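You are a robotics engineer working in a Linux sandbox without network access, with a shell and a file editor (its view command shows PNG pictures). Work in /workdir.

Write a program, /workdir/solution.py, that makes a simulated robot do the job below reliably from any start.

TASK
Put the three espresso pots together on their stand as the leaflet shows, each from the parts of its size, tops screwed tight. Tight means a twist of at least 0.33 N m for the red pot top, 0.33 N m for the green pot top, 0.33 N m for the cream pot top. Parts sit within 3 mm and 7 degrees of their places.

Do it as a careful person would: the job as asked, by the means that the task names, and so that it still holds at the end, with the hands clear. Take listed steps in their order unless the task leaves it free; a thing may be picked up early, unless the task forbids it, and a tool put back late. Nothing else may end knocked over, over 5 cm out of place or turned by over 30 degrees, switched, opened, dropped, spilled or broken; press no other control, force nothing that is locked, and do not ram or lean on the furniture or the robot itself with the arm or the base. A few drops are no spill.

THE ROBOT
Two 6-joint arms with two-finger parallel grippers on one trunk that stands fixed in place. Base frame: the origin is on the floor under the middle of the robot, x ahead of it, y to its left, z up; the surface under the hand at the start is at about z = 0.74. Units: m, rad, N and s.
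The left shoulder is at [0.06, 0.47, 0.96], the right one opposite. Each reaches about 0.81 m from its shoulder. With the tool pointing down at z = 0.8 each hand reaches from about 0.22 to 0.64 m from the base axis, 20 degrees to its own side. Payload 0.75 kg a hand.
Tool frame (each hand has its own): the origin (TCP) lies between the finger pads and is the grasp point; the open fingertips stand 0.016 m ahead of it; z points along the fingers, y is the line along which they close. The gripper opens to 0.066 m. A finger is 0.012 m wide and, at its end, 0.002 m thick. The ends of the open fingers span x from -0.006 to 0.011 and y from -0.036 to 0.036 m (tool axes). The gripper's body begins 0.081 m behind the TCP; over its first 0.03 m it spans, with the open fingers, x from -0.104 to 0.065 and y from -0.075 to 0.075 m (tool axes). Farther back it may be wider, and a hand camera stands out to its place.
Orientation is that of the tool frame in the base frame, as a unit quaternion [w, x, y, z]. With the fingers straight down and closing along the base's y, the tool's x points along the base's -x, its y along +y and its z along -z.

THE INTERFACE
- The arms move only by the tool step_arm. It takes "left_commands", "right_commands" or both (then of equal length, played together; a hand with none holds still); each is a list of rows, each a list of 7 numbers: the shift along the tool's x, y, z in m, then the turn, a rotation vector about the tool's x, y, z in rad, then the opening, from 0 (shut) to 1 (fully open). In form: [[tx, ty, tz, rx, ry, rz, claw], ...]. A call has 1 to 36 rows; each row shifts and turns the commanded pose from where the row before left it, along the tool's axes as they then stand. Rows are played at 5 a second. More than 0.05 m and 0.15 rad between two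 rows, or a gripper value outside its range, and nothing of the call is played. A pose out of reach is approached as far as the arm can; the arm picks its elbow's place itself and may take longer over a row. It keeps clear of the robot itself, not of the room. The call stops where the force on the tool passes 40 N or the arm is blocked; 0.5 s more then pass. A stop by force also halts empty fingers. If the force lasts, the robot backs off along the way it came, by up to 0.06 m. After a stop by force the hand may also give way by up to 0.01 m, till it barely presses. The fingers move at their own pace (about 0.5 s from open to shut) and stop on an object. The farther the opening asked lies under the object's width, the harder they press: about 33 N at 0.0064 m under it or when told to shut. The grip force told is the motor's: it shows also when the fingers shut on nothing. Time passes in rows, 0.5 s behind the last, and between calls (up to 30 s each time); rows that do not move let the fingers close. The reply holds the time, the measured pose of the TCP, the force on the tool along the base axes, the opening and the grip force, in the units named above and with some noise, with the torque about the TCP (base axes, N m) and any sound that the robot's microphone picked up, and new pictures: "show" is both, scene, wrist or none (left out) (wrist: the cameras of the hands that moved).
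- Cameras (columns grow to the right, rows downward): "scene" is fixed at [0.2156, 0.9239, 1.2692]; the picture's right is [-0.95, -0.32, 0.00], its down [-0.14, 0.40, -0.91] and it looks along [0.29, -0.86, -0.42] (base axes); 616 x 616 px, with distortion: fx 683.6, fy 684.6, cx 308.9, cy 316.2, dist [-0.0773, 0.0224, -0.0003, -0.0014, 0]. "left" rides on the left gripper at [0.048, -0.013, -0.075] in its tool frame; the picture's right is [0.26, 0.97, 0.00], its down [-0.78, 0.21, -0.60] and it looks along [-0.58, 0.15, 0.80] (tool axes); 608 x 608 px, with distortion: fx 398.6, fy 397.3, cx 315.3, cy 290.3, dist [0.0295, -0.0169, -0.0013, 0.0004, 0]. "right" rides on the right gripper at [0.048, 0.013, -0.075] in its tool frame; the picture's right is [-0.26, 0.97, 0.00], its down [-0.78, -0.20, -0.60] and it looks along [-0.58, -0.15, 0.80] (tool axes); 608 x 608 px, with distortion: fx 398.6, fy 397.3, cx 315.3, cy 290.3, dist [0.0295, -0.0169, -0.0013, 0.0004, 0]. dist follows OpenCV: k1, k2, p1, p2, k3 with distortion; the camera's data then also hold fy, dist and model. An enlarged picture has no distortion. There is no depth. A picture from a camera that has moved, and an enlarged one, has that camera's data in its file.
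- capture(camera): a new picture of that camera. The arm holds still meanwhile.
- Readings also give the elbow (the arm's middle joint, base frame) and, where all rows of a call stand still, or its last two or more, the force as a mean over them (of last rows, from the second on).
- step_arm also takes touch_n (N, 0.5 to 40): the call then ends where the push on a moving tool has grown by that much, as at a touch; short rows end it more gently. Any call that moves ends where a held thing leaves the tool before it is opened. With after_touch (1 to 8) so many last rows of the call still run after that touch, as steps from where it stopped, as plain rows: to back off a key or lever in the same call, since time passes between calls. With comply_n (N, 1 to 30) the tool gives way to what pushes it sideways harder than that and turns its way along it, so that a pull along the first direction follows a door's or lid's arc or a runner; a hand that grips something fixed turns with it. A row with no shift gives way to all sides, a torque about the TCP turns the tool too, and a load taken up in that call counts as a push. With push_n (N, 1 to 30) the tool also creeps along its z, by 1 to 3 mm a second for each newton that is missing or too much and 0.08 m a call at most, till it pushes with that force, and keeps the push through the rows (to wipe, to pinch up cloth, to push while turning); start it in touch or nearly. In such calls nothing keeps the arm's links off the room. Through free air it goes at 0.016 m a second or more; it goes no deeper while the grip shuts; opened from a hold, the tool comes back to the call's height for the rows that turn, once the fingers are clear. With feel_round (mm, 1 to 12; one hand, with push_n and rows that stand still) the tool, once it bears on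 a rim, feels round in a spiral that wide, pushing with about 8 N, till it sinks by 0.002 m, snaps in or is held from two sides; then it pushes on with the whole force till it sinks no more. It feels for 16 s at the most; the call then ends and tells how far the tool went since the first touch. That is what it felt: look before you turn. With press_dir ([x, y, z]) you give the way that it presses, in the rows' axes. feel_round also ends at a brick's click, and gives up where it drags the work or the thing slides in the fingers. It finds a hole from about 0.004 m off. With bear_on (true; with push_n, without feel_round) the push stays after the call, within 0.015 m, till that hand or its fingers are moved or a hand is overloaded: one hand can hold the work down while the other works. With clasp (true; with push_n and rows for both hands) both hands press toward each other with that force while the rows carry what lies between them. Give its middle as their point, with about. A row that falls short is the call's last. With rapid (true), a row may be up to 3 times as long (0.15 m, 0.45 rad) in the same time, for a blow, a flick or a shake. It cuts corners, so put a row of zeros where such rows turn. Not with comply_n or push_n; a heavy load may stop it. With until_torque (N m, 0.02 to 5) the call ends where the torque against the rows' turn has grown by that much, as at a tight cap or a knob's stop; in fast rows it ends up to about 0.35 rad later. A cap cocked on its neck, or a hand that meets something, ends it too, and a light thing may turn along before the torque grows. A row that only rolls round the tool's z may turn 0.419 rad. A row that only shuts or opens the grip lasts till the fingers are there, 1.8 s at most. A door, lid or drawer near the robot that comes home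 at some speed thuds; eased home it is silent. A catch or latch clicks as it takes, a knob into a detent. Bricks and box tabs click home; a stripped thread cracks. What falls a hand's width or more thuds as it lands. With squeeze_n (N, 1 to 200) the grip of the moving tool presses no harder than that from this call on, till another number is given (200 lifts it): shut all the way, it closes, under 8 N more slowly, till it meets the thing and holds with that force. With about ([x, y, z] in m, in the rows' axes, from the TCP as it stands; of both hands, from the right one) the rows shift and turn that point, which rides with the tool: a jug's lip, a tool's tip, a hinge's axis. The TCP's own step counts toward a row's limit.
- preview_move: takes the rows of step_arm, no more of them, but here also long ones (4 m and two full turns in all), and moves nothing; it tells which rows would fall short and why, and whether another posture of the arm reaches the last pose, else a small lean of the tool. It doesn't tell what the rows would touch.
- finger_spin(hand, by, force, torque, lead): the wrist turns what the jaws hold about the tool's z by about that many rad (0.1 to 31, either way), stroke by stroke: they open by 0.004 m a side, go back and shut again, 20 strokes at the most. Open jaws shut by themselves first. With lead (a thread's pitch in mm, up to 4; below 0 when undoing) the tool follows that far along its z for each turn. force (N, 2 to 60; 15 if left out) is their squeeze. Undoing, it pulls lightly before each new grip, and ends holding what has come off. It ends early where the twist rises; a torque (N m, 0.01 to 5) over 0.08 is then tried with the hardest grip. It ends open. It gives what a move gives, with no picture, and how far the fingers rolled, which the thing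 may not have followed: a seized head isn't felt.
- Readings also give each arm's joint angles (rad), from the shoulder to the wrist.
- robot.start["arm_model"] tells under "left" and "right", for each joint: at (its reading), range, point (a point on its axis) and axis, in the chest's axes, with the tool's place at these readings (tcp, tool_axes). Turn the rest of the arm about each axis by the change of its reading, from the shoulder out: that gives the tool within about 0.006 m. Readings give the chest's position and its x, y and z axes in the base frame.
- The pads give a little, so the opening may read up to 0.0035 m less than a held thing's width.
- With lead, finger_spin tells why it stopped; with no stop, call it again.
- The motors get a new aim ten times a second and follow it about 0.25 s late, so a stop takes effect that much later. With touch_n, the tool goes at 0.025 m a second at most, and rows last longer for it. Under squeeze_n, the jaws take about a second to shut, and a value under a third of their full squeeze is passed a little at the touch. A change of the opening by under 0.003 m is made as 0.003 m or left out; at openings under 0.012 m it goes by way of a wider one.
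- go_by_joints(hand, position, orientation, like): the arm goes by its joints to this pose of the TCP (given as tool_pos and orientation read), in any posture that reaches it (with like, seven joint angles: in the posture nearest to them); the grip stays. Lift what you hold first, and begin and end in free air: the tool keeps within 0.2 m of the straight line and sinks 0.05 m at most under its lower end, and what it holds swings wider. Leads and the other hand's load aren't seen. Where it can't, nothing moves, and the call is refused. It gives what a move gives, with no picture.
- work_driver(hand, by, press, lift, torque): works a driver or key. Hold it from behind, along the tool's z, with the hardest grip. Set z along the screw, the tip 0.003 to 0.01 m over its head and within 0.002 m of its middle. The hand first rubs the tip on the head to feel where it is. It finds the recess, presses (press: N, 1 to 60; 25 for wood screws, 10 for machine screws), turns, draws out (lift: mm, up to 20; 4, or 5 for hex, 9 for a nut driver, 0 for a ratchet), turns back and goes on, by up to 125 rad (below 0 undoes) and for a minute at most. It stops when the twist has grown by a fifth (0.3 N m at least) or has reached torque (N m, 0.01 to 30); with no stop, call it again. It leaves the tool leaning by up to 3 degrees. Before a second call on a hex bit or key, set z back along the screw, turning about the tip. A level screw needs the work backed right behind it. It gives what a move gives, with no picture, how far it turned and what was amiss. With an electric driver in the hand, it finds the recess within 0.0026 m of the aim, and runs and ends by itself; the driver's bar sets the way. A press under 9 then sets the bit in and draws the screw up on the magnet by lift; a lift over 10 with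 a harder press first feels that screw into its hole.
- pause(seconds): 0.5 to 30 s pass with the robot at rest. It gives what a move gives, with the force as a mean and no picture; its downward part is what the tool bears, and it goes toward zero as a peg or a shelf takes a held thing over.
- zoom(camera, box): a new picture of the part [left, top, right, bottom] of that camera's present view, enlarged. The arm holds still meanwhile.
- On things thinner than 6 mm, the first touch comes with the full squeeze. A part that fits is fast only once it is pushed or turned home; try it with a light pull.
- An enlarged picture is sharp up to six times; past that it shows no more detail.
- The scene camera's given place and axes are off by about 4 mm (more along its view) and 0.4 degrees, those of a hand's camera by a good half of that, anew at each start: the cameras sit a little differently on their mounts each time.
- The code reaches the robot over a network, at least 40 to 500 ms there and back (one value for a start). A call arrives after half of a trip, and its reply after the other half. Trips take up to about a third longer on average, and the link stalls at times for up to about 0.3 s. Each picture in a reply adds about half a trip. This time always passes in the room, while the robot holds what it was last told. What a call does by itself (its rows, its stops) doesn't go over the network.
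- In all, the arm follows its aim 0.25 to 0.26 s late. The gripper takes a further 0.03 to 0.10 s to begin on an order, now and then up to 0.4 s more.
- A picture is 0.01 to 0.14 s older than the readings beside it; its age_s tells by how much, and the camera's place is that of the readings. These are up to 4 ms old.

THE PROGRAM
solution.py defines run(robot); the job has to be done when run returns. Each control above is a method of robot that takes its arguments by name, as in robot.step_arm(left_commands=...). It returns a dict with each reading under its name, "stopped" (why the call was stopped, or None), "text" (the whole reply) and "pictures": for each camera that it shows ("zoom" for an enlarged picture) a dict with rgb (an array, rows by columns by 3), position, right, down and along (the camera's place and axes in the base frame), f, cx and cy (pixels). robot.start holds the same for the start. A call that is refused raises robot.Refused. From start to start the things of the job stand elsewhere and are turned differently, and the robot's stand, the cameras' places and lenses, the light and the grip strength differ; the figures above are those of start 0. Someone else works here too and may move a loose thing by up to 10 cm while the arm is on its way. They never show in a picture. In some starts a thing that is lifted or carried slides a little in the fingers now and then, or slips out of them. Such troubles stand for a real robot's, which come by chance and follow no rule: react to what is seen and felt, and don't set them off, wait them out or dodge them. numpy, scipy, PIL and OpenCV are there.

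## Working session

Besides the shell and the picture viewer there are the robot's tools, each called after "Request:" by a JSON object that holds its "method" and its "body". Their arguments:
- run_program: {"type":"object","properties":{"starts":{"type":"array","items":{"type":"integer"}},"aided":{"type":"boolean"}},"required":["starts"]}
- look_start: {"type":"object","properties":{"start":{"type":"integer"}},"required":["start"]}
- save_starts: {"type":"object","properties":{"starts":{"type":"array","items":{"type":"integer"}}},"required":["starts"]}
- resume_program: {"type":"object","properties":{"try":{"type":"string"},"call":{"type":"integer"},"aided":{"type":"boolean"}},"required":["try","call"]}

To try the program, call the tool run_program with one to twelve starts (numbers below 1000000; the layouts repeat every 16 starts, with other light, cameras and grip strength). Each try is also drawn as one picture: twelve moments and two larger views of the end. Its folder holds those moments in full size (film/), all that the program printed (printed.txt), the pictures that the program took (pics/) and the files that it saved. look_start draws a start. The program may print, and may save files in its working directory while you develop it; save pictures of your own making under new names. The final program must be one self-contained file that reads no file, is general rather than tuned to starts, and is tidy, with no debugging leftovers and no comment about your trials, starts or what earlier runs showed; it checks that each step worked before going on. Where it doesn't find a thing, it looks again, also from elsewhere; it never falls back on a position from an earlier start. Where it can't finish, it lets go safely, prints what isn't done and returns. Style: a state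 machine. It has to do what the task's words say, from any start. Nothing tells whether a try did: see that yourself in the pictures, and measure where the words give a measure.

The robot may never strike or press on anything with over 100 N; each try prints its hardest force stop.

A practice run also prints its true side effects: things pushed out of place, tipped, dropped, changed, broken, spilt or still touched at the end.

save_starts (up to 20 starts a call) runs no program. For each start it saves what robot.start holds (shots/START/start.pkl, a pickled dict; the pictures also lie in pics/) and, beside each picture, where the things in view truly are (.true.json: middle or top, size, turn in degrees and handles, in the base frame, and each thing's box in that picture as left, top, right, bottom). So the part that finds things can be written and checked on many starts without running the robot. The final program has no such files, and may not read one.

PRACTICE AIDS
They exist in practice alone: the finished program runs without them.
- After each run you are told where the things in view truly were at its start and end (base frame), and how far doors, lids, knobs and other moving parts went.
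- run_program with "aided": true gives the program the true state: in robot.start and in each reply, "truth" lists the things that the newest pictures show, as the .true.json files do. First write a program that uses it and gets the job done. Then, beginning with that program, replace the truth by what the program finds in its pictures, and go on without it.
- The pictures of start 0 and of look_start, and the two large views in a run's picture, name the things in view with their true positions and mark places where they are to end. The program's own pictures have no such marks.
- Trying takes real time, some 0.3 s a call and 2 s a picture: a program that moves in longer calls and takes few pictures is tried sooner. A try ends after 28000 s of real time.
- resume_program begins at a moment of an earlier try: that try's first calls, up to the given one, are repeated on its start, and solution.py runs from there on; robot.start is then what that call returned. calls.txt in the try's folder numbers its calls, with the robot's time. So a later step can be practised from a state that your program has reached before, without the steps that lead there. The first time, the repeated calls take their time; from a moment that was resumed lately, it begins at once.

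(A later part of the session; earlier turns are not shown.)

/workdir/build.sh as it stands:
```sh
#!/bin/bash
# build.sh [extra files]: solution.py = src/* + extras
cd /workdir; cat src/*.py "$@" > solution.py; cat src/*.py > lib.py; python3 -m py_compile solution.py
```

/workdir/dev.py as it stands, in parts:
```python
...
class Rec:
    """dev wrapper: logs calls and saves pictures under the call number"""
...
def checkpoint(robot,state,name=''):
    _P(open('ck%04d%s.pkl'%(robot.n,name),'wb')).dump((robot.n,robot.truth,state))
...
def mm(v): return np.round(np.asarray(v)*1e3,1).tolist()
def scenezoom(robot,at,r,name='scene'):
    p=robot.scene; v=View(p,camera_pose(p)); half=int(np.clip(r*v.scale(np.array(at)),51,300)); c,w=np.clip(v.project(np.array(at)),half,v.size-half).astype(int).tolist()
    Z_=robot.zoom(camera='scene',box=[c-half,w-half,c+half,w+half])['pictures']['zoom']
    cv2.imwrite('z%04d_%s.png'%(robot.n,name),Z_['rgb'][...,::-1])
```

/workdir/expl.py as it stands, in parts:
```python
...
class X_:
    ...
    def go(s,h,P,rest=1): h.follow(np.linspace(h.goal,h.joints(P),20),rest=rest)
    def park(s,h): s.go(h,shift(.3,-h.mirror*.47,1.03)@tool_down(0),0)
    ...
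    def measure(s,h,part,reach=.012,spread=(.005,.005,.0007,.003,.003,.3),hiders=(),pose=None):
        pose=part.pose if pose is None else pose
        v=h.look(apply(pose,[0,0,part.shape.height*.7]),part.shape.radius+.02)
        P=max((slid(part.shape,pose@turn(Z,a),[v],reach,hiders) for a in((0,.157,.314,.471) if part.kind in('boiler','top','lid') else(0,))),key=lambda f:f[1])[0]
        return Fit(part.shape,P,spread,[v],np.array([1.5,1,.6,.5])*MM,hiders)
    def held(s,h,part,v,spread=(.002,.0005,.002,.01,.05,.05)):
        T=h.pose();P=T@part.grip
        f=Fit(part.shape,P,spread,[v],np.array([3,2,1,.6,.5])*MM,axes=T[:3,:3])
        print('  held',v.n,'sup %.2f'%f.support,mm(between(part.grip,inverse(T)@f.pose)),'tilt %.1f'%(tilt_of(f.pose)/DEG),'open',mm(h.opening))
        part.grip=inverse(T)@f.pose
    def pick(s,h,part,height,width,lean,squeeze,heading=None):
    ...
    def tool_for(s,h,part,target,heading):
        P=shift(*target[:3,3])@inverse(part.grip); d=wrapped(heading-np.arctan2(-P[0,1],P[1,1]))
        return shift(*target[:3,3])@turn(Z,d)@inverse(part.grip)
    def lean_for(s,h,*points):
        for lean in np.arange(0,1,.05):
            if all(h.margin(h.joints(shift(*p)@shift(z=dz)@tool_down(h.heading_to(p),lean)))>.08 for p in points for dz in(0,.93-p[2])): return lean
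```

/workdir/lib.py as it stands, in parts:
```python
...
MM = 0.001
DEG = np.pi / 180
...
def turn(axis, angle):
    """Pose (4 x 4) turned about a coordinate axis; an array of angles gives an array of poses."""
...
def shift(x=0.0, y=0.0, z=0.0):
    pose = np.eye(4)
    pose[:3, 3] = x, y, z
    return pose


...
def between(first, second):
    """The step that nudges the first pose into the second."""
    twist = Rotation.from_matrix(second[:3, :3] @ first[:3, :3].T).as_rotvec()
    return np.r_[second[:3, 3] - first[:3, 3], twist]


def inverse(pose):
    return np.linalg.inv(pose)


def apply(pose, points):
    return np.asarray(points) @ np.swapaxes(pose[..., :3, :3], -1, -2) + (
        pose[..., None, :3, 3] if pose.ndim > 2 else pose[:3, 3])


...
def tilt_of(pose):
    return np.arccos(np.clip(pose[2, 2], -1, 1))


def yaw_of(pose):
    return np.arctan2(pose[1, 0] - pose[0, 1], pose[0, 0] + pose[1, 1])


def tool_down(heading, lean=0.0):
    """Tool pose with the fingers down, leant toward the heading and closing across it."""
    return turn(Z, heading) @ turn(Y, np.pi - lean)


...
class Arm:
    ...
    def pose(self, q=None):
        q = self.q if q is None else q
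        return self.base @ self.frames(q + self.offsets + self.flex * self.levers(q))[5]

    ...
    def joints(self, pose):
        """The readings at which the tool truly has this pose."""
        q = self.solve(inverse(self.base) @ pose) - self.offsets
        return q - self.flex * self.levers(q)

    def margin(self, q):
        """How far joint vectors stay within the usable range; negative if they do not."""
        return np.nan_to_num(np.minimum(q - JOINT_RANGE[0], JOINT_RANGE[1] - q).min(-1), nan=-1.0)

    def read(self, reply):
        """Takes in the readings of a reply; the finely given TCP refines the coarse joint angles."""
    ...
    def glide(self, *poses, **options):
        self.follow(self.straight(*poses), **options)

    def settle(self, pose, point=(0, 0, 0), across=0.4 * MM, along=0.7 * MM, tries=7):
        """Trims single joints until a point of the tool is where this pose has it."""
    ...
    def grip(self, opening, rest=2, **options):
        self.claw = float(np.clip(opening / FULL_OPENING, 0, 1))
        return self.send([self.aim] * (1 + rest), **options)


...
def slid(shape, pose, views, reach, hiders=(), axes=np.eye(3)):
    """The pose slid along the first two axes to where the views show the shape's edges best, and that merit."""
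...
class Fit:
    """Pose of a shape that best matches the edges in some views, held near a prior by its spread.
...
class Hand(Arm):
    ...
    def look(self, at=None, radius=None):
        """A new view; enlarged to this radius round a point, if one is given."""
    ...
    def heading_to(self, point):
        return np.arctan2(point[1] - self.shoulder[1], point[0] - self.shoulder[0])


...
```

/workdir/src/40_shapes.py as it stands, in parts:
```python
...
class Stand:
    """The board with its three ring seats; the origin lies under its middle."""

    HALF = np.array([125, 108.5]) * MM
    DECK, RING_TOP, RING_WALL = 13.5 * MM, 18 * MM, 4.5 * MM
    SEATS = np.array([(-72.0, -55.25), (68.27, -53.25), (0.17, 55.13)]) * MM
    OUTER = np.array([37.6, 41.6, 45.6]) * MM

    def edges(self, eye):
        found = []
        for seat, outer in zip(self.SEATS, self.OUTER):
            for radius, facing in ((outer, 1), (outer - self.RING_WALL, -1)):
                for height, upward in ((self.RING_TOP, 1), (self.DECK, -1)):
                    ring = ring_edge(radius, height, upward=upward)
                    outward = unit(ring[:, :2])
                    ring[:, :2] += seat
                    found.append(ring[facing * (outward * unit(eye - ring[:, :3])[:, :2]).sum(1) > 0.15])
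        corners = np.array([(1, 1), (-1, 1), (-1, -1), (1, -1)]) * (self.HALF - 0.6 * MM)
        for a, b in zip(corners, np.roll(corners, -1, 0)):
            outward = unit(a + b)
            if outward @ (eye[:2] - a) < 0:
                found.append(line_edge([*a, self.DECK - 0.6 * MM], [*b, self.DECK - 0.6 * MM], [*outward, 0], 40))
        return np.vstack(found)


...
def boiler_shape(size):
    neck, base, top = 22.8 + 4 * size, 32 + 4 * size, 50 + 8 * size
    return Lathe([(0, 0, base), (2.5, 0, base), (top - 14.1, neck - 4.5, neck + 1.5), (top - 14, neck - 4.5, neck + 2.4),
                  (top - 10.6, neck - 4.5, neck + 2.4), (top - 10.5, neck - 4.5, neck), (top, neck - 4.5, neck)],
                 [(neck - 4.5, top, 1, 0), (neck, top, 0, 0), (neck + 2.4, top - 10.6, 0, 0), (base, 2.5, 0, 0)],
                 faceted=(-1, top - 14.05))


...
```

```bash
cd /workdir && python3 - <<'E'
p='src/40_shapes.py';s=open(p).read()
s=s.replace("DECK, RING_TOP, RING_WALL = 13.5 * MM, 18 * MM, 4.5 * MM","DECK, RING_TOP, RING_WALL, BEVEL = 12 * MM, 18 * MM, 4.5 * MM, 0.75 * MM")
s=s.replace("((self.RING_TOP, 1), (self.DECK, -1))","((self.RING_TOP - self.BEVEL, 1), (self.DECK + self.BEVEL, -1))").replace("self.DECK - 0.6 * MM","self.DECK")
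s=s.replace("neck, base, top = 22.8 + 4 * size","neck, base, top = 22.65 + 4 * size").replace("neck - 4.5","neck - 4.4")
open(p,'w').write(s)
p='expl.py';s=open(p).read()
s=s[:s.index("    def lean_for")]+'''    def plan(s,h,a,b):
        def best(p,lean):
            az=h.heading_to(p)
            for d in(0,.3,-.3,.6,-.6,.9,-.9,1.2,-1.2):
                if all(h.margin(h.joints(shift(*p)@shift(z=dz)@tool_down(az+d,lean)))>.08 for dz in(0,.04,.93-p[2])): return az+d
        for lean in np.arange(0,1,.05):
            x,y=best(a,lean),best(b,lean)
            if x is not None and y is not None: print('lean %.2f'%lean); return lean,x,y
    def transfer(s,h,b,height,width,squeeze,target,below,entry,end,hover=.02):
        seat=s.seat(b.size)@shift(z=target) if below is None else shift(*apply(below.pose,[0,0,target]))
        lean,a0,az=s.plan(h,apply(b.pose,[0,0,height]),apply(seat,[0,0,height]))
        s.pick(h,b,height+.003*np.sin(lean),width,lean,squeeze,a0)
        G=s.tool_for(h,b,seat,az)
        s.go(h,shift(z=.93-G[2,3])@G,0); h.glide(shift(z=entry+hover)@G,speed=.5,rest=1)
        v=h.look() if below is None else h.look(apply(seat,[0,0,entry+hover/2]),.06)
        s.held(h,b,v,(.002,.0005,.002,.01,.15,.05)); b.pose=h.pose()@b.grip
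        if below is None:
            f=Fit(Stand(),s.stand,[.003,.003,.001,.002,.002,.01],[v],np.array([3,2,1,.8])*MM,[p for p in s.parts.values() if p.kind=='boiler'])
            new=f.pose@shift(*Stand.SEATS[b.size],Stand.DECK)
        else:
            f=Fit(below.shape,slid(below.shape,below.pose,[v],.004,[b])[0],[.003,.003,.0005,.002,.002,.05],[v],np.array([1.5,1,.6,.5])*MM,[b]); new=shift(*apply(f.pose,[0,0,target]))
        print('  target',f.count,'%.2f'%f.support,mm(between(seat,new)[:3])); seat=new
        G=s.tool_for(h,b,seat,az); pt=b.grip[:3,3]
        h.glide(shift(z=entry)@G,speed=.3); ok=h.settle(shift(z=entry)@G,pt,across=.0005,along=.0015)
        print('  above',ok,mm((h.pose()@b.grip)[:3,3]-seat[:3,3]))
        h.glide(shift(z=end)@G,speed=.12,free=False); print('  down',s.robot.n,mm((h.pose()@b.grip)[:3,3]-seat[:3,3]),h.reply[h.side+'_force'])
        scenezoom(s.robot,apply(seat,[0,0,height]),.05,b.kind+'_held')
        h.grip(h.opening+.008,rest=0); h.glide(shift(z=.03)@G,speed=.3,rest=1)
        scenezoom(s.robot,apply(seat,[0,0,height]),.05,b.kind+'_left')
        f=s.measure(h,b,pose=seat@turn(Z,yaw_of(inverse(seat)@G@b.grip)),spread=(.003,.003,.002,.05,.05,.3));b.pose=f.pose; print('  placed %.2f'%f.support,mm(b.pose[:3,3]-seat[:3,3]),'tilt %.1f'%(tilt_of(f.pose)/DEG))
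        h.glide(shift(z=.93-G[2,3])@G)
'''
open(p,'w').write(s)
E
cat > exp.py <<'E'
def run(robot):
    robot=Rec(robot); s=X_(robot); robot.scene=s.scene; checkpoint(robot,s)
    h=s.hands[0];P=s.parts
    for k in range(3):
        b=P['boiler',k]; s.transfer(h,b,b.shape.height-.008,.046+.008*k,20,0,None,.008,-.004)
    s.park(h); checkpoint(robot,s); h=s.hands[1]
    for k in range(3):
        b=P['basket',k]; s.transfer(h,b,b.shape.height-.007,.044+.008*k,6,.0085,P['boiler',k],.03,.001)
    checkpoint(robot,s)
    for k in range(3):
        b=P['gasket',k]; s.transfer(h,b,0,.045+.008*k,3,P['basket',k].shape.height-.0035,P['basket',k],.0055,-.001)
    checkpoint(robot,s)
    for k in range(3):
        b=P['disc',k]; s.transfer(h,b,.001,.045+.008*k,5,.0005,P['gasket',k],.0055,0)
    s.park(h); checkpoint(robot,s)
E
./build.sh dev.py expl.py exp.py
```

```text
(no output)
```

Request:
{"method": "run_program", "body": {"starts": [13], "aided": true}}

```text
start 13: the program crashed; ended at 305 s after 228 calls; force stops 0; side effects: none; picture: runs/009_start13/film.png
truly, at the start (base frame, m): pot stand middle [0.473, 0.022, 0.749], turned -87.0 degrees; small pot boiler middle [0.474, 0.262, 0.773], turned -156.0 degrees; small coffee basket middle [0.569, -0.159, 0.763], turned -37.0 degrees; small gasket middle [0.408, -0.31, 0.757], turned -90.0 degrees; small filter disc middle [0.328, -0.398, 0.757], turned -90.0 degrees; red pot lid middle [0.695, -0.228, 0.756], turned -143.0 degrees; medium pot boiler middle [0.594, 0.216, 0.777], turned 3.0 degrees; medium coffee basket middle [0.493, -0.481, 0.767], turned 132.0 degrees; medium gasket middle [0.408, -0.398, 0.757], turned -90.0 degrees; medium filter disc middle [0.328, -0.222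, 0.757], turned -90.0 degrees; green pot lid middle [0.329, -0.497, 0.756], turned 124.0 degrees; large pot boiler middle [0.313, 0.22, 0.781], turned 168.0 degrees; large coffee basket middle [0.57, -0.398, 0.78], turned -90.0 degrees; large gasket middle [0.408, -0.222, 0.757], turned -90.0 degrees; large filter disc middle [0.328, -0.31, 0.757], turned -90.0 degrees; cream pot lid middle [0.49, -0.31, 0.764], turned -90.0 degrees
truly, at the end (base frame, m): pot stand middle [0.473, 0.022, 0.749], turned -87.0 degrees; small pot boiler middle [0.545, 0.323, 0.773], turned -154.0 degrees; small coffee basket middle [0.373, 0.086, 0.766], turned -13.0 degrees; small gasket middle [0.409, -0.315, 0.757], turned -89.0 degrees; small filter disc middle [0.327, -0.401, 0.757], turned -90.0 degrees; red pot lid middle [0.695, -0.228, 0.756], turned -143.0 degrees; medium pot boiler middle [0.423, -0.048, 0.781], turned -27.0 degrees; medium coffee basket middle [0.42, -0.05, 0.798], turned 180.0 degrees; medium gasket middle [0.409, -0.395, 0.757], turned -90.0 degrees; medium filter disc middle [0.327, -0.225, 0.757], turned -90.0 degrees; green pot lid middle [0.329, -0.497, 0.756], turned 124.0 degrees; large pot boiler middle [0.529, 0.024, 0.785], turned 136.0 degrees; large coffee basket middle [0.529, 0.025, 0.791], turned -87.0 degrees; large gasket middle [0.407, -0.225, 0.757], turned -90.0 degrees; large filter disc middle [0.327, -0.313, 0.757], turned -90.0 degrees; cream pot lid middle [0.489, -0.312, 0.764], turned -90.0 degrees
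1.0, 0.1]
  above True [-0.0, -0.5, 30.5]
  down 154 [2.7, 2.3, 6.7] [3.7, 4.3, 6.0]
  placed 0.18 [3.9, 3.8, 0.7] tilt 1.1
lean 0.60
basket 2 call 163 sup 0.61 [2.8, 0.5, -0.1, -0.2, -0.1, 0.2]
  at [-0.3, 0.1, -0.4, -0.9, 0.2, -1.4] after [-0.9, 0.5, -2.1] open 59.4 7.0
  held 174 sup 0.44 [-0.8, 0.4, -0.8, -0.3, -14.9, 4.3] tilt 0.5 open 59.4
  target 87 0.51 [0.2, -0.4, 0.3]
  above False [0.8, -1.0, 31.1]
  down 183 [0.6, 0.6, 7.2] [-15.8, -16.8, 7.2]
  placed 0.59 [-0.4, 0.5, -0.9] tilt 0.3
lean 0.45
gasket 0 call 192 sup 0.82 [0.4, -0.6, -0.8, -0.1, 0.1, 0.1]
  at [-0.1, 0.7, -0.3, 6.5, 2.3, 3.7] after [2.2, 0.2, 0.5] open 35.7 3.4
  held 205 sup 0.06 [-0.1, -0.0, -0.1, 0.1, 9.5, -0.8] tilt 1.4 open 0.0
  target 107 0.34 [-0.7, 0.2, -0.1]
  above False [-1.4, 2.0, 6.6]
  down 214 [-3.6, 0.3, -4.8] [-5.0, -7.2, 3.0]
  placed 0.05 [-1.7, -1.8, 0.3] tilt 0.3
lean 0.00
gasket 1 call 223 sup 0.82 [-0.4, -1.3, -0.9, -0.1, 0.6, 0.1]
  at [-0.6, -0.0, -0.1, -1.8, -1.2, 2.3] after [-1.9, 3.2, -0.8] open 41.5 1.5
Traceback (most recent call last):
  File "solution.py", line 854, in run
    b=P['gasket',k]; s.transfer(h,b,0,.045+.008*k,3,P['basket',k].shape.height-.0035,P['basket',k],.0055,-.001)
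                     ~~~~~~~~~~^^^^^^^^^^^^^^^^^^^^^^^^^^^^^^^^^^^^^^^^^^^^^^^^^^^^^^^^^^^^^^^^^^^^^^^^^^^^^^^^
  File "solution.py", line 824, in transfer
    s.pick(h,b,height+.003*np.sin(lean),width,lean,squeeze,a0)
    ~~~~~~^^^^^^^^^^^^^^^^^^^^^^^^^^^^^^^^^^^^^^^^^^^^^^^^^^^^
  File "solution.py", line 809, in pick
    h.glide(shift(z=.02)@G,speed=.3); h.glide(shift(z=.93-G[2,3])@G)
    ~~~~~~~^^^^^^^^^^^^^^^^^^^^^^^^^
  File "solution.py", line 249, in glide
    self.follow(self.straight(*poses), **options)
    ~~~~~~~~~~~^^^^^^^^^^^^^^^^^^^^^^^^^^^^^^^^^^
  File "solution.py", line 237, in follow
    self.send(aims + aims[-1:] * rest)
    ~~~~~~~~~^^^^^^^^^^^^^^^^^^^^^^^^^
  File "solution.py", line 727, in _logged
    try: return _send(self,aims,**o)
                ~~~~~^^^^^^^^^^^^^^^
  File "solution.py", line 201, in send
    raise Trouble(f"the {self.side} arm was stopped: {reply['stopped']}")
<run_path>.Trouble: the right arm was stopped: stopped in row 4 (right hand): the held thing left the tool; the commanded pose is now the measured one
```

```bash
cd /workdir; ls; wc -l src/*.py *.py; cat runs/009_start13/printed.txt | head -80
```

```text
__pycache__
build.sh
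cal2.py
cal3.pkl
cal3.py
dev.py
devlib.py
dv.py
e1.py
e2.py
exp.py
expl.py
fing.py
fitstand.py
fs2.py
kin.py
lag.pkl
lag0.py
lag1.py
lib.py
m0.py
mont.py
pics
runs
shots
shp.py
side.py
solution.py
src
st.py
stand0.pkl
stand1.pkl
start0
truth.py
v
vis.py
    83 src/10_base.py
   207 src/20_arm.py
   171 src/30_vision.py
   135 src/40_shapes.py
   101 src/50_hand.py
     8 cal2.py
    34 cal3.py
    54 dev.py
    48 devlib.py
    26 dv.py
    19 e1.py
    27 e2.py
    15 exp.py
    92 expl.py
    43 fing.py
    72 fitstand.py
    15 fs2.py
    30 kin.py
    22 lag0.py
    29 lag1.py
   697 lib.py
     7 m0.py
    15 mont.py
    46 shp.py
    17 side.py
   858 solution.py
    12 st.py
     6 truth.py
    61 vis.py
  2950 total
lean 0.00
boiler 0 call 39 sup 0.07 [11.7, 8.6, 0.0, -0.0, 0.0, 514.5]
  at [-0.3, -0.0, -0.3, -2.5, 1.6, 2.2] after [0.1, -0.3, 0.9] open 0.0 6.5
  held 53 sup 0.18 [1.8, 0.0, -0.4, -0.8, 39.7, -15.3] tilt 2.9 open 0.0
  target 80 0.85 [0.0, 0.1, -0.3]
  above True [0.1, 0.2, 9.5]
  down 57 [-0.7, 1.6, -7.2] [-3.8, 3.2, 4.3]
  placed 0.19 [-4.6, 5.3, 0.8] tilt 0.6
lean 0.30
boiler 1 call 66 sup 0.58 [0.4, -0.7, 1.0, 0.3, -0.1, -20.7]
  at [0.3, 0.0, -0.4, 1.9, -1.9, 0.4] after [-0.1, -0.0, -2.0] open 53.1 19.2
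  held 74 sup 0.60 [0.4, -0.0, -0.3, -0.1, -1.4, -18.4] tilt 0.6 open 53.1
  target 65 0.67 [0.1, 0.3, 0.4]
  above True [0.1, 0.0, 8.2]
  down 82 [-0.6, 1.3, 0.8] [-9.6, 13.6, 7.6]
  placed 0.53 [-1.7, 1.1, 0.6] tilt 0.7
lean 0.40
boiler 2 call 91 sup 0.58 [-0.2, -0.5, 0.3, -0.0, -0.2, 572.7]
  at [-0.5, -0.4, -0.0, -2.6, 0.8, 1.6] after [-0.6, 0.2, -0.5] open 61.5 18.9
  held 100 sup 0.61 [-0.1, 0.1, -0.1, -0.3, -4.2, 3.3] tilt 0.1 open 61.5
  target 23 0.64 [0.5, -0.6, 0.1]
  above True [-0.5, 0.1, 7.6]
  down 104 [1.6, 0.1, 1.4] [3.4, -2.9, 9.3]
  placed 0.47 [1.2, 0.9, 1.0] tilt 1.1
lean 0.50
basket 0 call 114 sup 0.50 [2.3, 0.5, -0.8, -0.3, 0.1, 0.2]
  at [0.1, -0.3, -0.3, -2.3, 1.2, 0.2] after [-0.7, 0.6, -2.4] open 43.5 6.9
  held 124 sup 0.50 [-0.7, -0.4, -1.4, 1.6, -34.2, -20.4] tilt 2.3 open 43.5
  target 123 0.06 [-0.1, -3.8, -0.0]
  above True [-0.0, 0.1, 30.1]
  down 129 [-1.0, 1.2, 1.4] [3.5, 4.2, 4.0]
  placed 0.27 [-8.5, -3.6, -0.1] tilt 2.9
lean 0.00
basket 1 call 138 sup 0.60 [1.3, -1.0, -0.3, 0.2, 0.4, -0.2]
  at [0.5, -0.7, 0.5, 0.2, -2.4, -3.8] after [0.3, -0.4, -1.4] open 51.6 4.0
  held 146 sup 0.62 [-1.3, -0.1, 0.5, -0.2, -13.1, -0.1] tilt 1.0 open 51.6
  target 112 0.53 [0.1, -1.0, 0.1]
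  above True [-0.0, -0.5, 30.5]
  down 154 [2.7, 2.3, 6.7] [3.7, 4.3, 6.0]
  placed 0.18 [3.9, 3.8, 0.7] tilt 1.1
lean 0.60
basket 2 call 163 sup 0.61 [2.8, 0.5, -0.1, -0.2, -0.1, 0.2]
  at [-0.3, 0.1, -0.4, -0.9, 0.2, -1.4] after [-0.9, 0.5, -2.1] open 59.4 7.0
  held 174 sup 0.44 [-0.8, 0.4, -0.8, -0.3, -14.9, 4.3] tilt 0.5 open 59.4
  target 87 0.51 [0.2, -0.4, 0.3]
  above False [0.8, -1.0, 31.1]
  down 183 [0.6, 0.6, 7.2] [-15.8, -16.8, 7.2]
  placed 0.59 [-0.4, 0.5, -0.9] tilt 0.3
lean 0.45
gasket 0 call 192 sup 0.82 [0.4, -0.6, -0.8, -0.1, 0.1, 0.1]
  at [-0.1, 0.7, -0.3, 6.5, 2.3, 3.7] after [2.2, 0.2, 0.5] open 35.7 3.4
  held 205 sup 0.06 [-0.1, -0.0, -0.1, 0.1, 9.5, -0.8] tilt 1.4 open 0.0
  target 107 0.34 [-0.7, 0.2, -0.1]
  above False [-1.4, 2.0, 6.6]
  down 214 [-3.6, 0.3, -4.8] [-5.0, -7.2, 3.0]
  placed 0.05 [-1.7, -1.8, 0.3] tilt 0.3
lean 0.00
gasket 1 call 223 sup 0.82 [-0.4, -1.3, -0.9, -0.1, 0.6, 0.1]
  at [-0.6, -0.0, -0.1, -1.8, -1.2, 2.3] after [-1.9, 3.2, -0.8] open 41.5 1.5
Traceback (most recent call last):
  File "solution.py", line 854, in run
    b=P['gasket',k]; s.transfer(h,b,0,.045+.008*k,3,P['basket',k].shape.height-.0035,P['basket',k],.0055,-.001)
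                     ~~~~~~~~~~^^^^^^^^^^^^^^^^^^^^^^^^^^^^^^^^^^^^^^^^^^^^^^^^^^^^^^^^^^^^^^^^^^^^^^^^^^^^^^^^
  File "solution.py", line 824, in transfer
    s.pick(h,b,height+.003*np.sin(lean),width,lean,squeeze,a0)
    ~~~~~~^^^^^^^^^^^^^^^^^^^^^^^^^^^^^^^^^^^^^^^^^^^^^^^^^^^^
  File "solution.py", line 809, in pick
    h.glide(shift(z=.02)@G,speed=.3); h.glide(shift(z=.93-G[2,3])@G)
    ~~~~~~~^^^^^^^^^^^^^^^^^^^^^^^^^
  File "solution.py", line 249, in glide
    self.follow(self.straight(*poses), **options)
    ~~~~~~~~~~~^^^^^^^^^^^^^^^^^^^^^^^^^^^^^^^^^^
  File "solution.py", line 237, in follow
    self.send(aims + aims[-1:] * rest)
    ~~~~~~~~~^^^^^^^^^^^^^^^^^^^^^^^^^
  File "solution.py", line 727, in _logged
```

```bash
cd /workdir; cat src/10_base.py src/20_arm.py
```

```text
import itertools

import cv2
import numpy as np
from scipy.optimize import least_squares
from scipy.spatial.transform import Rotation

MM = 0.001
DEG = np.pi / 180
X, Y, Z = 0, 1, 2
TABLE = 0.74
BOARD = TABLE + 8 * MM


class Trouble(Exception):
    """A step did not have the outcome that it should have."""


# ---------------------------------------------------------------- geometry

def turn(axis, angle):
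    """Pose (4 x 4) turned about a coordinate axis; an array of angles gives an array of poses."""
    angle = np.asarray(angle, float)
    pose = np.zeros(angle.shape + (4, 4)) + np.eye(4)
    i, j = (axis + 1) % 3, (axis + 2) % 3
    pose[..., i, i] = pose[..., j, j] = np.cos(angle)
    pose[..., j, i] = np.sin(angle)
    pose[..., i, j] = -np.sin(angle)
    return pose


def shift(x=0.0, y=0.0, z=0.0):
    pose = np.eye(4)
    pose[:3, 3] = x, y, z
    return pose


def nudged(pose, step):
    """The pose shifted by step[:3] and turned about its own origin by step[3:], in the outer axes."""
    result = pose.copy()
    result[:3, 3] += step[:3]
    result[:3, :3] = cv2.Rodrigues(np.array(step[3:6], float))[0] @ pose[:3, :3]
    return result


def between(first, second):
    """The step that nudges the first pose into the second."""
    twist = Rotation.from_matrix(second[:3, :3] @ first[:3, :3].T).as_rotvec()
    return np.r_[second[:3, 3] - first[:3, 3], twist]


def inverse(pose):
    return np.linalg.inv(pose)


def apply(pose, points):
    return np.asarray(points) @ np.swapaxes(pose[..., :3, :3], -1, -2) + (
        pose[..., None, :3, 3] if pose.ndim > 2 else pose[:3, 3])


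def length(vectors):
    return np.linalg.norm(vectors, axis=-1)


def unit(vectors):
    return vectors / (length(vectors)[..., None] + 1e-12)


def wrapped(angle, period=2 * np.pi):
    return (angle + period / 2) % period - period / 2


def tilt_of(pose):
    return np.arccos(np.clip(pose[2, 2], -1, 1))


def yaw_of(pose):
    return np.arctan2(pose[1, 0] - pose[0, 1], pose[0, 0] + pose[1, 1])


def tool_down(heading, lean=0.0):
    """Tool pose with the fingers down, leant toward the heading and closing across it."""
    return turn(Z, heading) @ turn(Y, np.pi - lean)


# ---------------------------------------------------------------- the arms

UPPER_ARM, FOREARM, HAND, ELBOW_BEND = 0.3059, 0.3001, 0.1998, 0.196
FULL_OPENING = 66 * MM
REAL_JOINTS = [0, 1, 3, 4, 5, 6]
JOINT_RANGE = np.array([[-3.0, -1.7, 0.5, -2.95, 0.25, -3.0], [3.0, 1.17, 3.0, 2.95, 2.14, 3.0]])
LAG_RISING = np.array([3.5, -3, 0, 3, 4, 4]) * 1e-3
LAG_FALLING = np.array([-3.5, 0, -14, -3, -6, -4]) * 1e-3
LAG_PER_LEVER = -0.09
JOINT_GRAIN = np.array([2, 3, 3, 4, 4, 8]) * 1e-3


class Arm:
    """Kinematics of one arm, and moves that allow for the sag and friction of its soft joints.

    Joint vectors are as the motors read them. Poses are true ones: they include the joint
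    offsets, the flex and the base's misplacement that the calibration has found.
    """

    def __init__(self, robot, side):
        self.robot, self.side = robot, side
        self.mirror = -1 if side == "left" else 1
        self.signs = np.array([self.mirror, 1, 1, self.mirror, 1, self.mirror])
        start = robot.start
        self.shoulder = np.add(start["arm_model"][side]["point"][1], start["chest position"])
        self.offsets, self.flex, self.base = np.zeros(6), np.zeros(6), np.eye(4)
        self.extra_lag = np.zeros((2, 6))
        self.rising = np.ones(6, bool)
        self.claw = 1.0
        self.read(start)
        self.aim, self.goal = self.q.copy(), self.q.copy()
        tool = self.frames(self.q)[5]
        self.mount = inverse(tool) @ camera_pose(start["pictures"][side])

    def frames(self, q):
        """The frame of each joint; the last is the tool's."""
        q = np.asarray(q)
        waist = shift(*self.shoulder) @ turn(Z, q[..., 0])
        upper = waist @ turn(Y, q[..., 1] + ELBOW_BEND)
        fore = upper @ shift(z=UPPER_ARM) @ turn(Y, q[..., 2] - ELBOW_BEND)
        roll = fore @ shift(z=FOREARM) @ turn(Z, q[..., 3])
        wrist = roll @ turn(Y, q[..., 4])
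        return waist, upper, fore, roll, wrist, wrist @ shift(z=HAND) @ turn(Z, q[..., 5])

    def jacobian(self, q, point=(0, 0, 0)):
        """Motion of a point of the tool, and the tool's turn, per radian of each joint."""
        frames = self.frames(q)
        tip = (frames[5] @ shift(*point))[..., :3, 3]
        axes = np.stack([f[..., :3, k] for f, k in zip(frames, (Z, Y, Y, Z, Y, Z))], -2)
        levers = tip[..., None, :] - np.stack([f[..., :3, 3] for f in frames], -2)
        return np.swapaxes(np.concatenate([np.cross(axes, levers), axes], -1), -1, -2)

    def levers(self, q):
        return -self.jacobian(q)[..., 2, :]

    def pose(self, q=None):
        q = self.q if q is None else q
        return self.base @ self.frames(q + self.offsets + self.flex * self.levers(q))[5]

    def solve(self, pose):
        """Joint angles of an ideal arm for a tool pose; NaN where it is out of reach."""
        wrist = pose[..., :3, 3] - HAND * pose[..., :3, 2] - self.shoulder
        waist = np.arctan2(wrist[..., 1], wrist[..., 0])
        out, up = np.hypot(wrist[..., 0], wrist[..., 1]), wrist[..., 2]
        cosine = (out ** 2 + up ** 2 - UPPER_ARM ** 2 - FOREARM ** 2) / (2 * UPPER_ARM * FOREARM)
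        bend = np.arccos(np.where(np.abs(cosine) < 1, cosine, np.nan))
        upper = np.arctan2(out, up) - np.arctan2(FOREARM * np.sin(bend), UPPER_ARM + FOREARM * np.cos(bend))
        m = turn(Y, -upper - bend) @ turn(Z, -waist) @ pose
        return np.stack([waist, upper - ELBOW_BEND, bend + ELBOW_BEND,
                         np.arctan2(m[..., 1, 2], m[..., 0, 2]), np.arccos(np.clip(m[..., 2, 2], -1, 1)),
                         np.arctan2(m[..., 2, 1], -m[..., 2, 0])], -1)

    def joints(self, pose):
        """The readings at which the tool truly has this pose."""
        q = self.solve(inverse(self.base) @ pose) - self.offsets
        return q - self.flex * self.levers(q)

    def margin(self, q):
        """How far joint vectors stay within the usable range; negative if they do not."""
        return np.nan_to_num(np.minimum(q - JOINT_RANGE[0], JOINT_RANGE[1] - q).min(-1), nan=-1.0)

    def read(self, reply):
        """Takes in the readings of a reply; the finely given TCP refines the coarse joint angles."""
        q = np.array(reply[self.side + "_joint angles"])[REAL_JOINTS] * self.signs
        slope = self.jacobian(q)[:3]
        miss = reply[self.side + "_tool_pos"] - self.frames(q)[5][:3, 3]
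        self.q = q + slope.T @ np.linalg.solve(slope @ slope.T + 0.03 * np.eye(3), miss)
        self.opening = reply[self.side + "_opening"]
        self.reply = reply
        return reply

    def lag(self, q, rising):
        """How far the command has to lead the joints while each of them rises or falls."""
        falling = LAG_FALLING + self.extra_lag[0] + np.eye(6)[1] * LAG_PER_LEVER * self.levers(q)
        return np.where(rising, LAG_RISING + self.extra_lag[1], falling)

    def rows(self, aims, claw):
        """Rows for step_arm that take the commanded pose through these joint vectors."""
        rows = []
        poses = self.frames(np.vstack([self.aim, aims]))[5]
        for last, pose in zip(poses, poses[1:]):
            step = between(last, pose)
            count = int(max(length(step[:3]) / 0.049, length(step[3:]) / 0.148)) + 1
            for k in range(count):
                axes = nudged(last, step * k / count)[:3, :3]
                rows.append([*(step[:3] @ axes / count), *(step[3:] @ axes / count), claw])
        self.aim = np.array(aims[-1])
        return np.array(rows).tolist()

    def send(self, aims, **options):
        rows = self.rows(aims, self.claw)
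        for first in range(0, len(rows), 36):
            command = {self.side + "_commands": rows[first:first + 36]}
            reply = self.read(self.robot.step_arm(**command, **options))
            if reply["stopped"]:
                raise Trouble(f"the {self.side} arm was stopped: {reply['stopped']}")
        return reply

    def synchronise(self):
        """Makes the commanded pose known again by sending the arm to where it already is."""
        self.aim = self.q + self.lag(self.q, np.array([1, 0, 0, 1, 0, 1], bool)) * 0.7
        self.goal = self.q.copy()
        pose = self.frames(self.aim)[5]
        x, y, z, w = Rotation.from_matrix(pose[:3, :3]).as_quat()
        self.read(self.robot.go_by_joints(hand=self.side, position=pose[:3, 3].tolist(), orientation=[w, x, y, z],
                                          like=self.reply[self.side + "_joint angles"]))

    def paced(self, path, speed):
        """One joint vector a row along the path, with a gentle start and end."""
        poses = self.frames(path)[5]
        turned = length(np.diff(poses[:, :3, :3], axis=0).reshape(-1, 9)) / np.sqrt(2)
        cost = np.max([length(np.diff(poses[:, :3, 3], axis=0)) / 0.04, turned / 0.125,
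                       np.abs(np.diff(path, axis=0)).max(1) / 0.2], axis=0) / speed
        cost = np.r_[0, np.cumsum(cost + 1e-9)]
        count = int(np.ceil(cost[-1] + 1.4))
        steps = np.minimum(np.minimum(np.arange(count), np.arange(count)[::-1]) + 1.0, 2.5)
        moments = np.cumsum(steps) / steps.sum() * cost[-1]
        return np.stack([np.interp(moments, cost, column) for column in path.T], 1)

    def follow(self, path, speed=1.0, rest=0, free=True):
        """Moves along a path of joint vectors. In free air, the lag that is left refines the lag model."""
        if self.margin(path[1:]).min() < -0.04:
            raise Trouble(f"a pose is out of the {self.side} arm's reach")
        points = self.paced(path, speed)
        aims, travel = [], np.zeros(6)
        for step, q in zip(np.diff(np.vstack([path[0], points]), axis=0), points):
            rising = np.where(np.abs(step) > 1e-4, step > 0, self.rising)
            travel = np.where(rising == self.rising, travel, 0) + np.abs(step)
            self.rising = rising
            aims.append(q + self.lag(q, rising))
        self.goal = path[-1]
        self.send(aims + aims[-1:] * rest)
        if free:
            gain = np.clip(travel / 0.02, 0, 0.6)
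            self.extra_lag[self.rising.astype(int), range(6)] += gain * np.clip(self.goal - self.q, -0.015, 0.015)

    def straight(self, *poses):
        """Joint path along straight lines from the present goal through the poses."""
        corners = [self.pose(self.goal), *poses]
        return self.joints(np.array([corners[0]] + [
            nudged(a, between(a, b) * share) for a, b in zip(corners, corners[1:]) for share in np.linspace(0.1, 1, 10)]))

    def glide(self, *poses, **options):
        self.follow(self.straight(*poses), **options)

    def settle(self, pose, point=(0, 0, 0), across=0.4 * MM, along=0.7 * MM, tries=7):
        """Trims single joints until a point of the tool is where this pose has it."""
        self.goal = self.joints(pose)
        scale = np.array([across, across, along, 0.012, 0.012, 0.02])
        for _ in range(tries):
            miss = between(self.pose() @ shift(*point), pose @ shift(*point)) / scale
            if max(length(miss[:2]), *np.abs(miss[2:])) < 1:
                return True
            step = self.best_trim(self.jacobian(self.q, point) / scale[:, None], miss)
            rising = np.where(step != 0, step > 0, self.rising)
            reversed_aim = self.q + self.lag(self.q, rising) * 1.0
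            aim = np.where(rising == self.rising, self.aim, reversed_aim) + step
            self.rising = rising
            self.send([aim])
        return False

    def best_trim(self, slope, miss):
        """The joint steps that do away with the miss at the least risk of sticking or jumping."""
        best, least = np.zeros(6), np.inf
        risk = length(slope.T) * JOINT_GRAIN * 0.4
        for chosen in itertools.product((False, True), repeat=6):
            chosen = np.array(chosen)
            if chosen.any():
                step = np.zeros(6)
                step[chosen] = np.linalg.lstsq(slope[:, chosen], miss, rcond=None)[0]
                doubt = np.where((step > 0) == self.rising, 1.0, 1.5) * risk
                cost = np.sum((miss - slope @ step) ** 2) + np.sum(doubt[chosen] ** 2)
                if cost < least:
                    best, least = step, cost
        return best

    def grip(self, opening, rest=2, **options):
        self.claw = float(np.clip(opening / FULL_OPENING, 0, 1))
        return self.send([self.aim] * (1 + rest), **options)


def camera_pose(picture):
    pose = shift(*picture["position"])
    pose[:3, :3] = Rotation.from_matrix(np.array([picture[k] for k in ("right", "down", "along")]).T).as_matrix()
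    return pose
```

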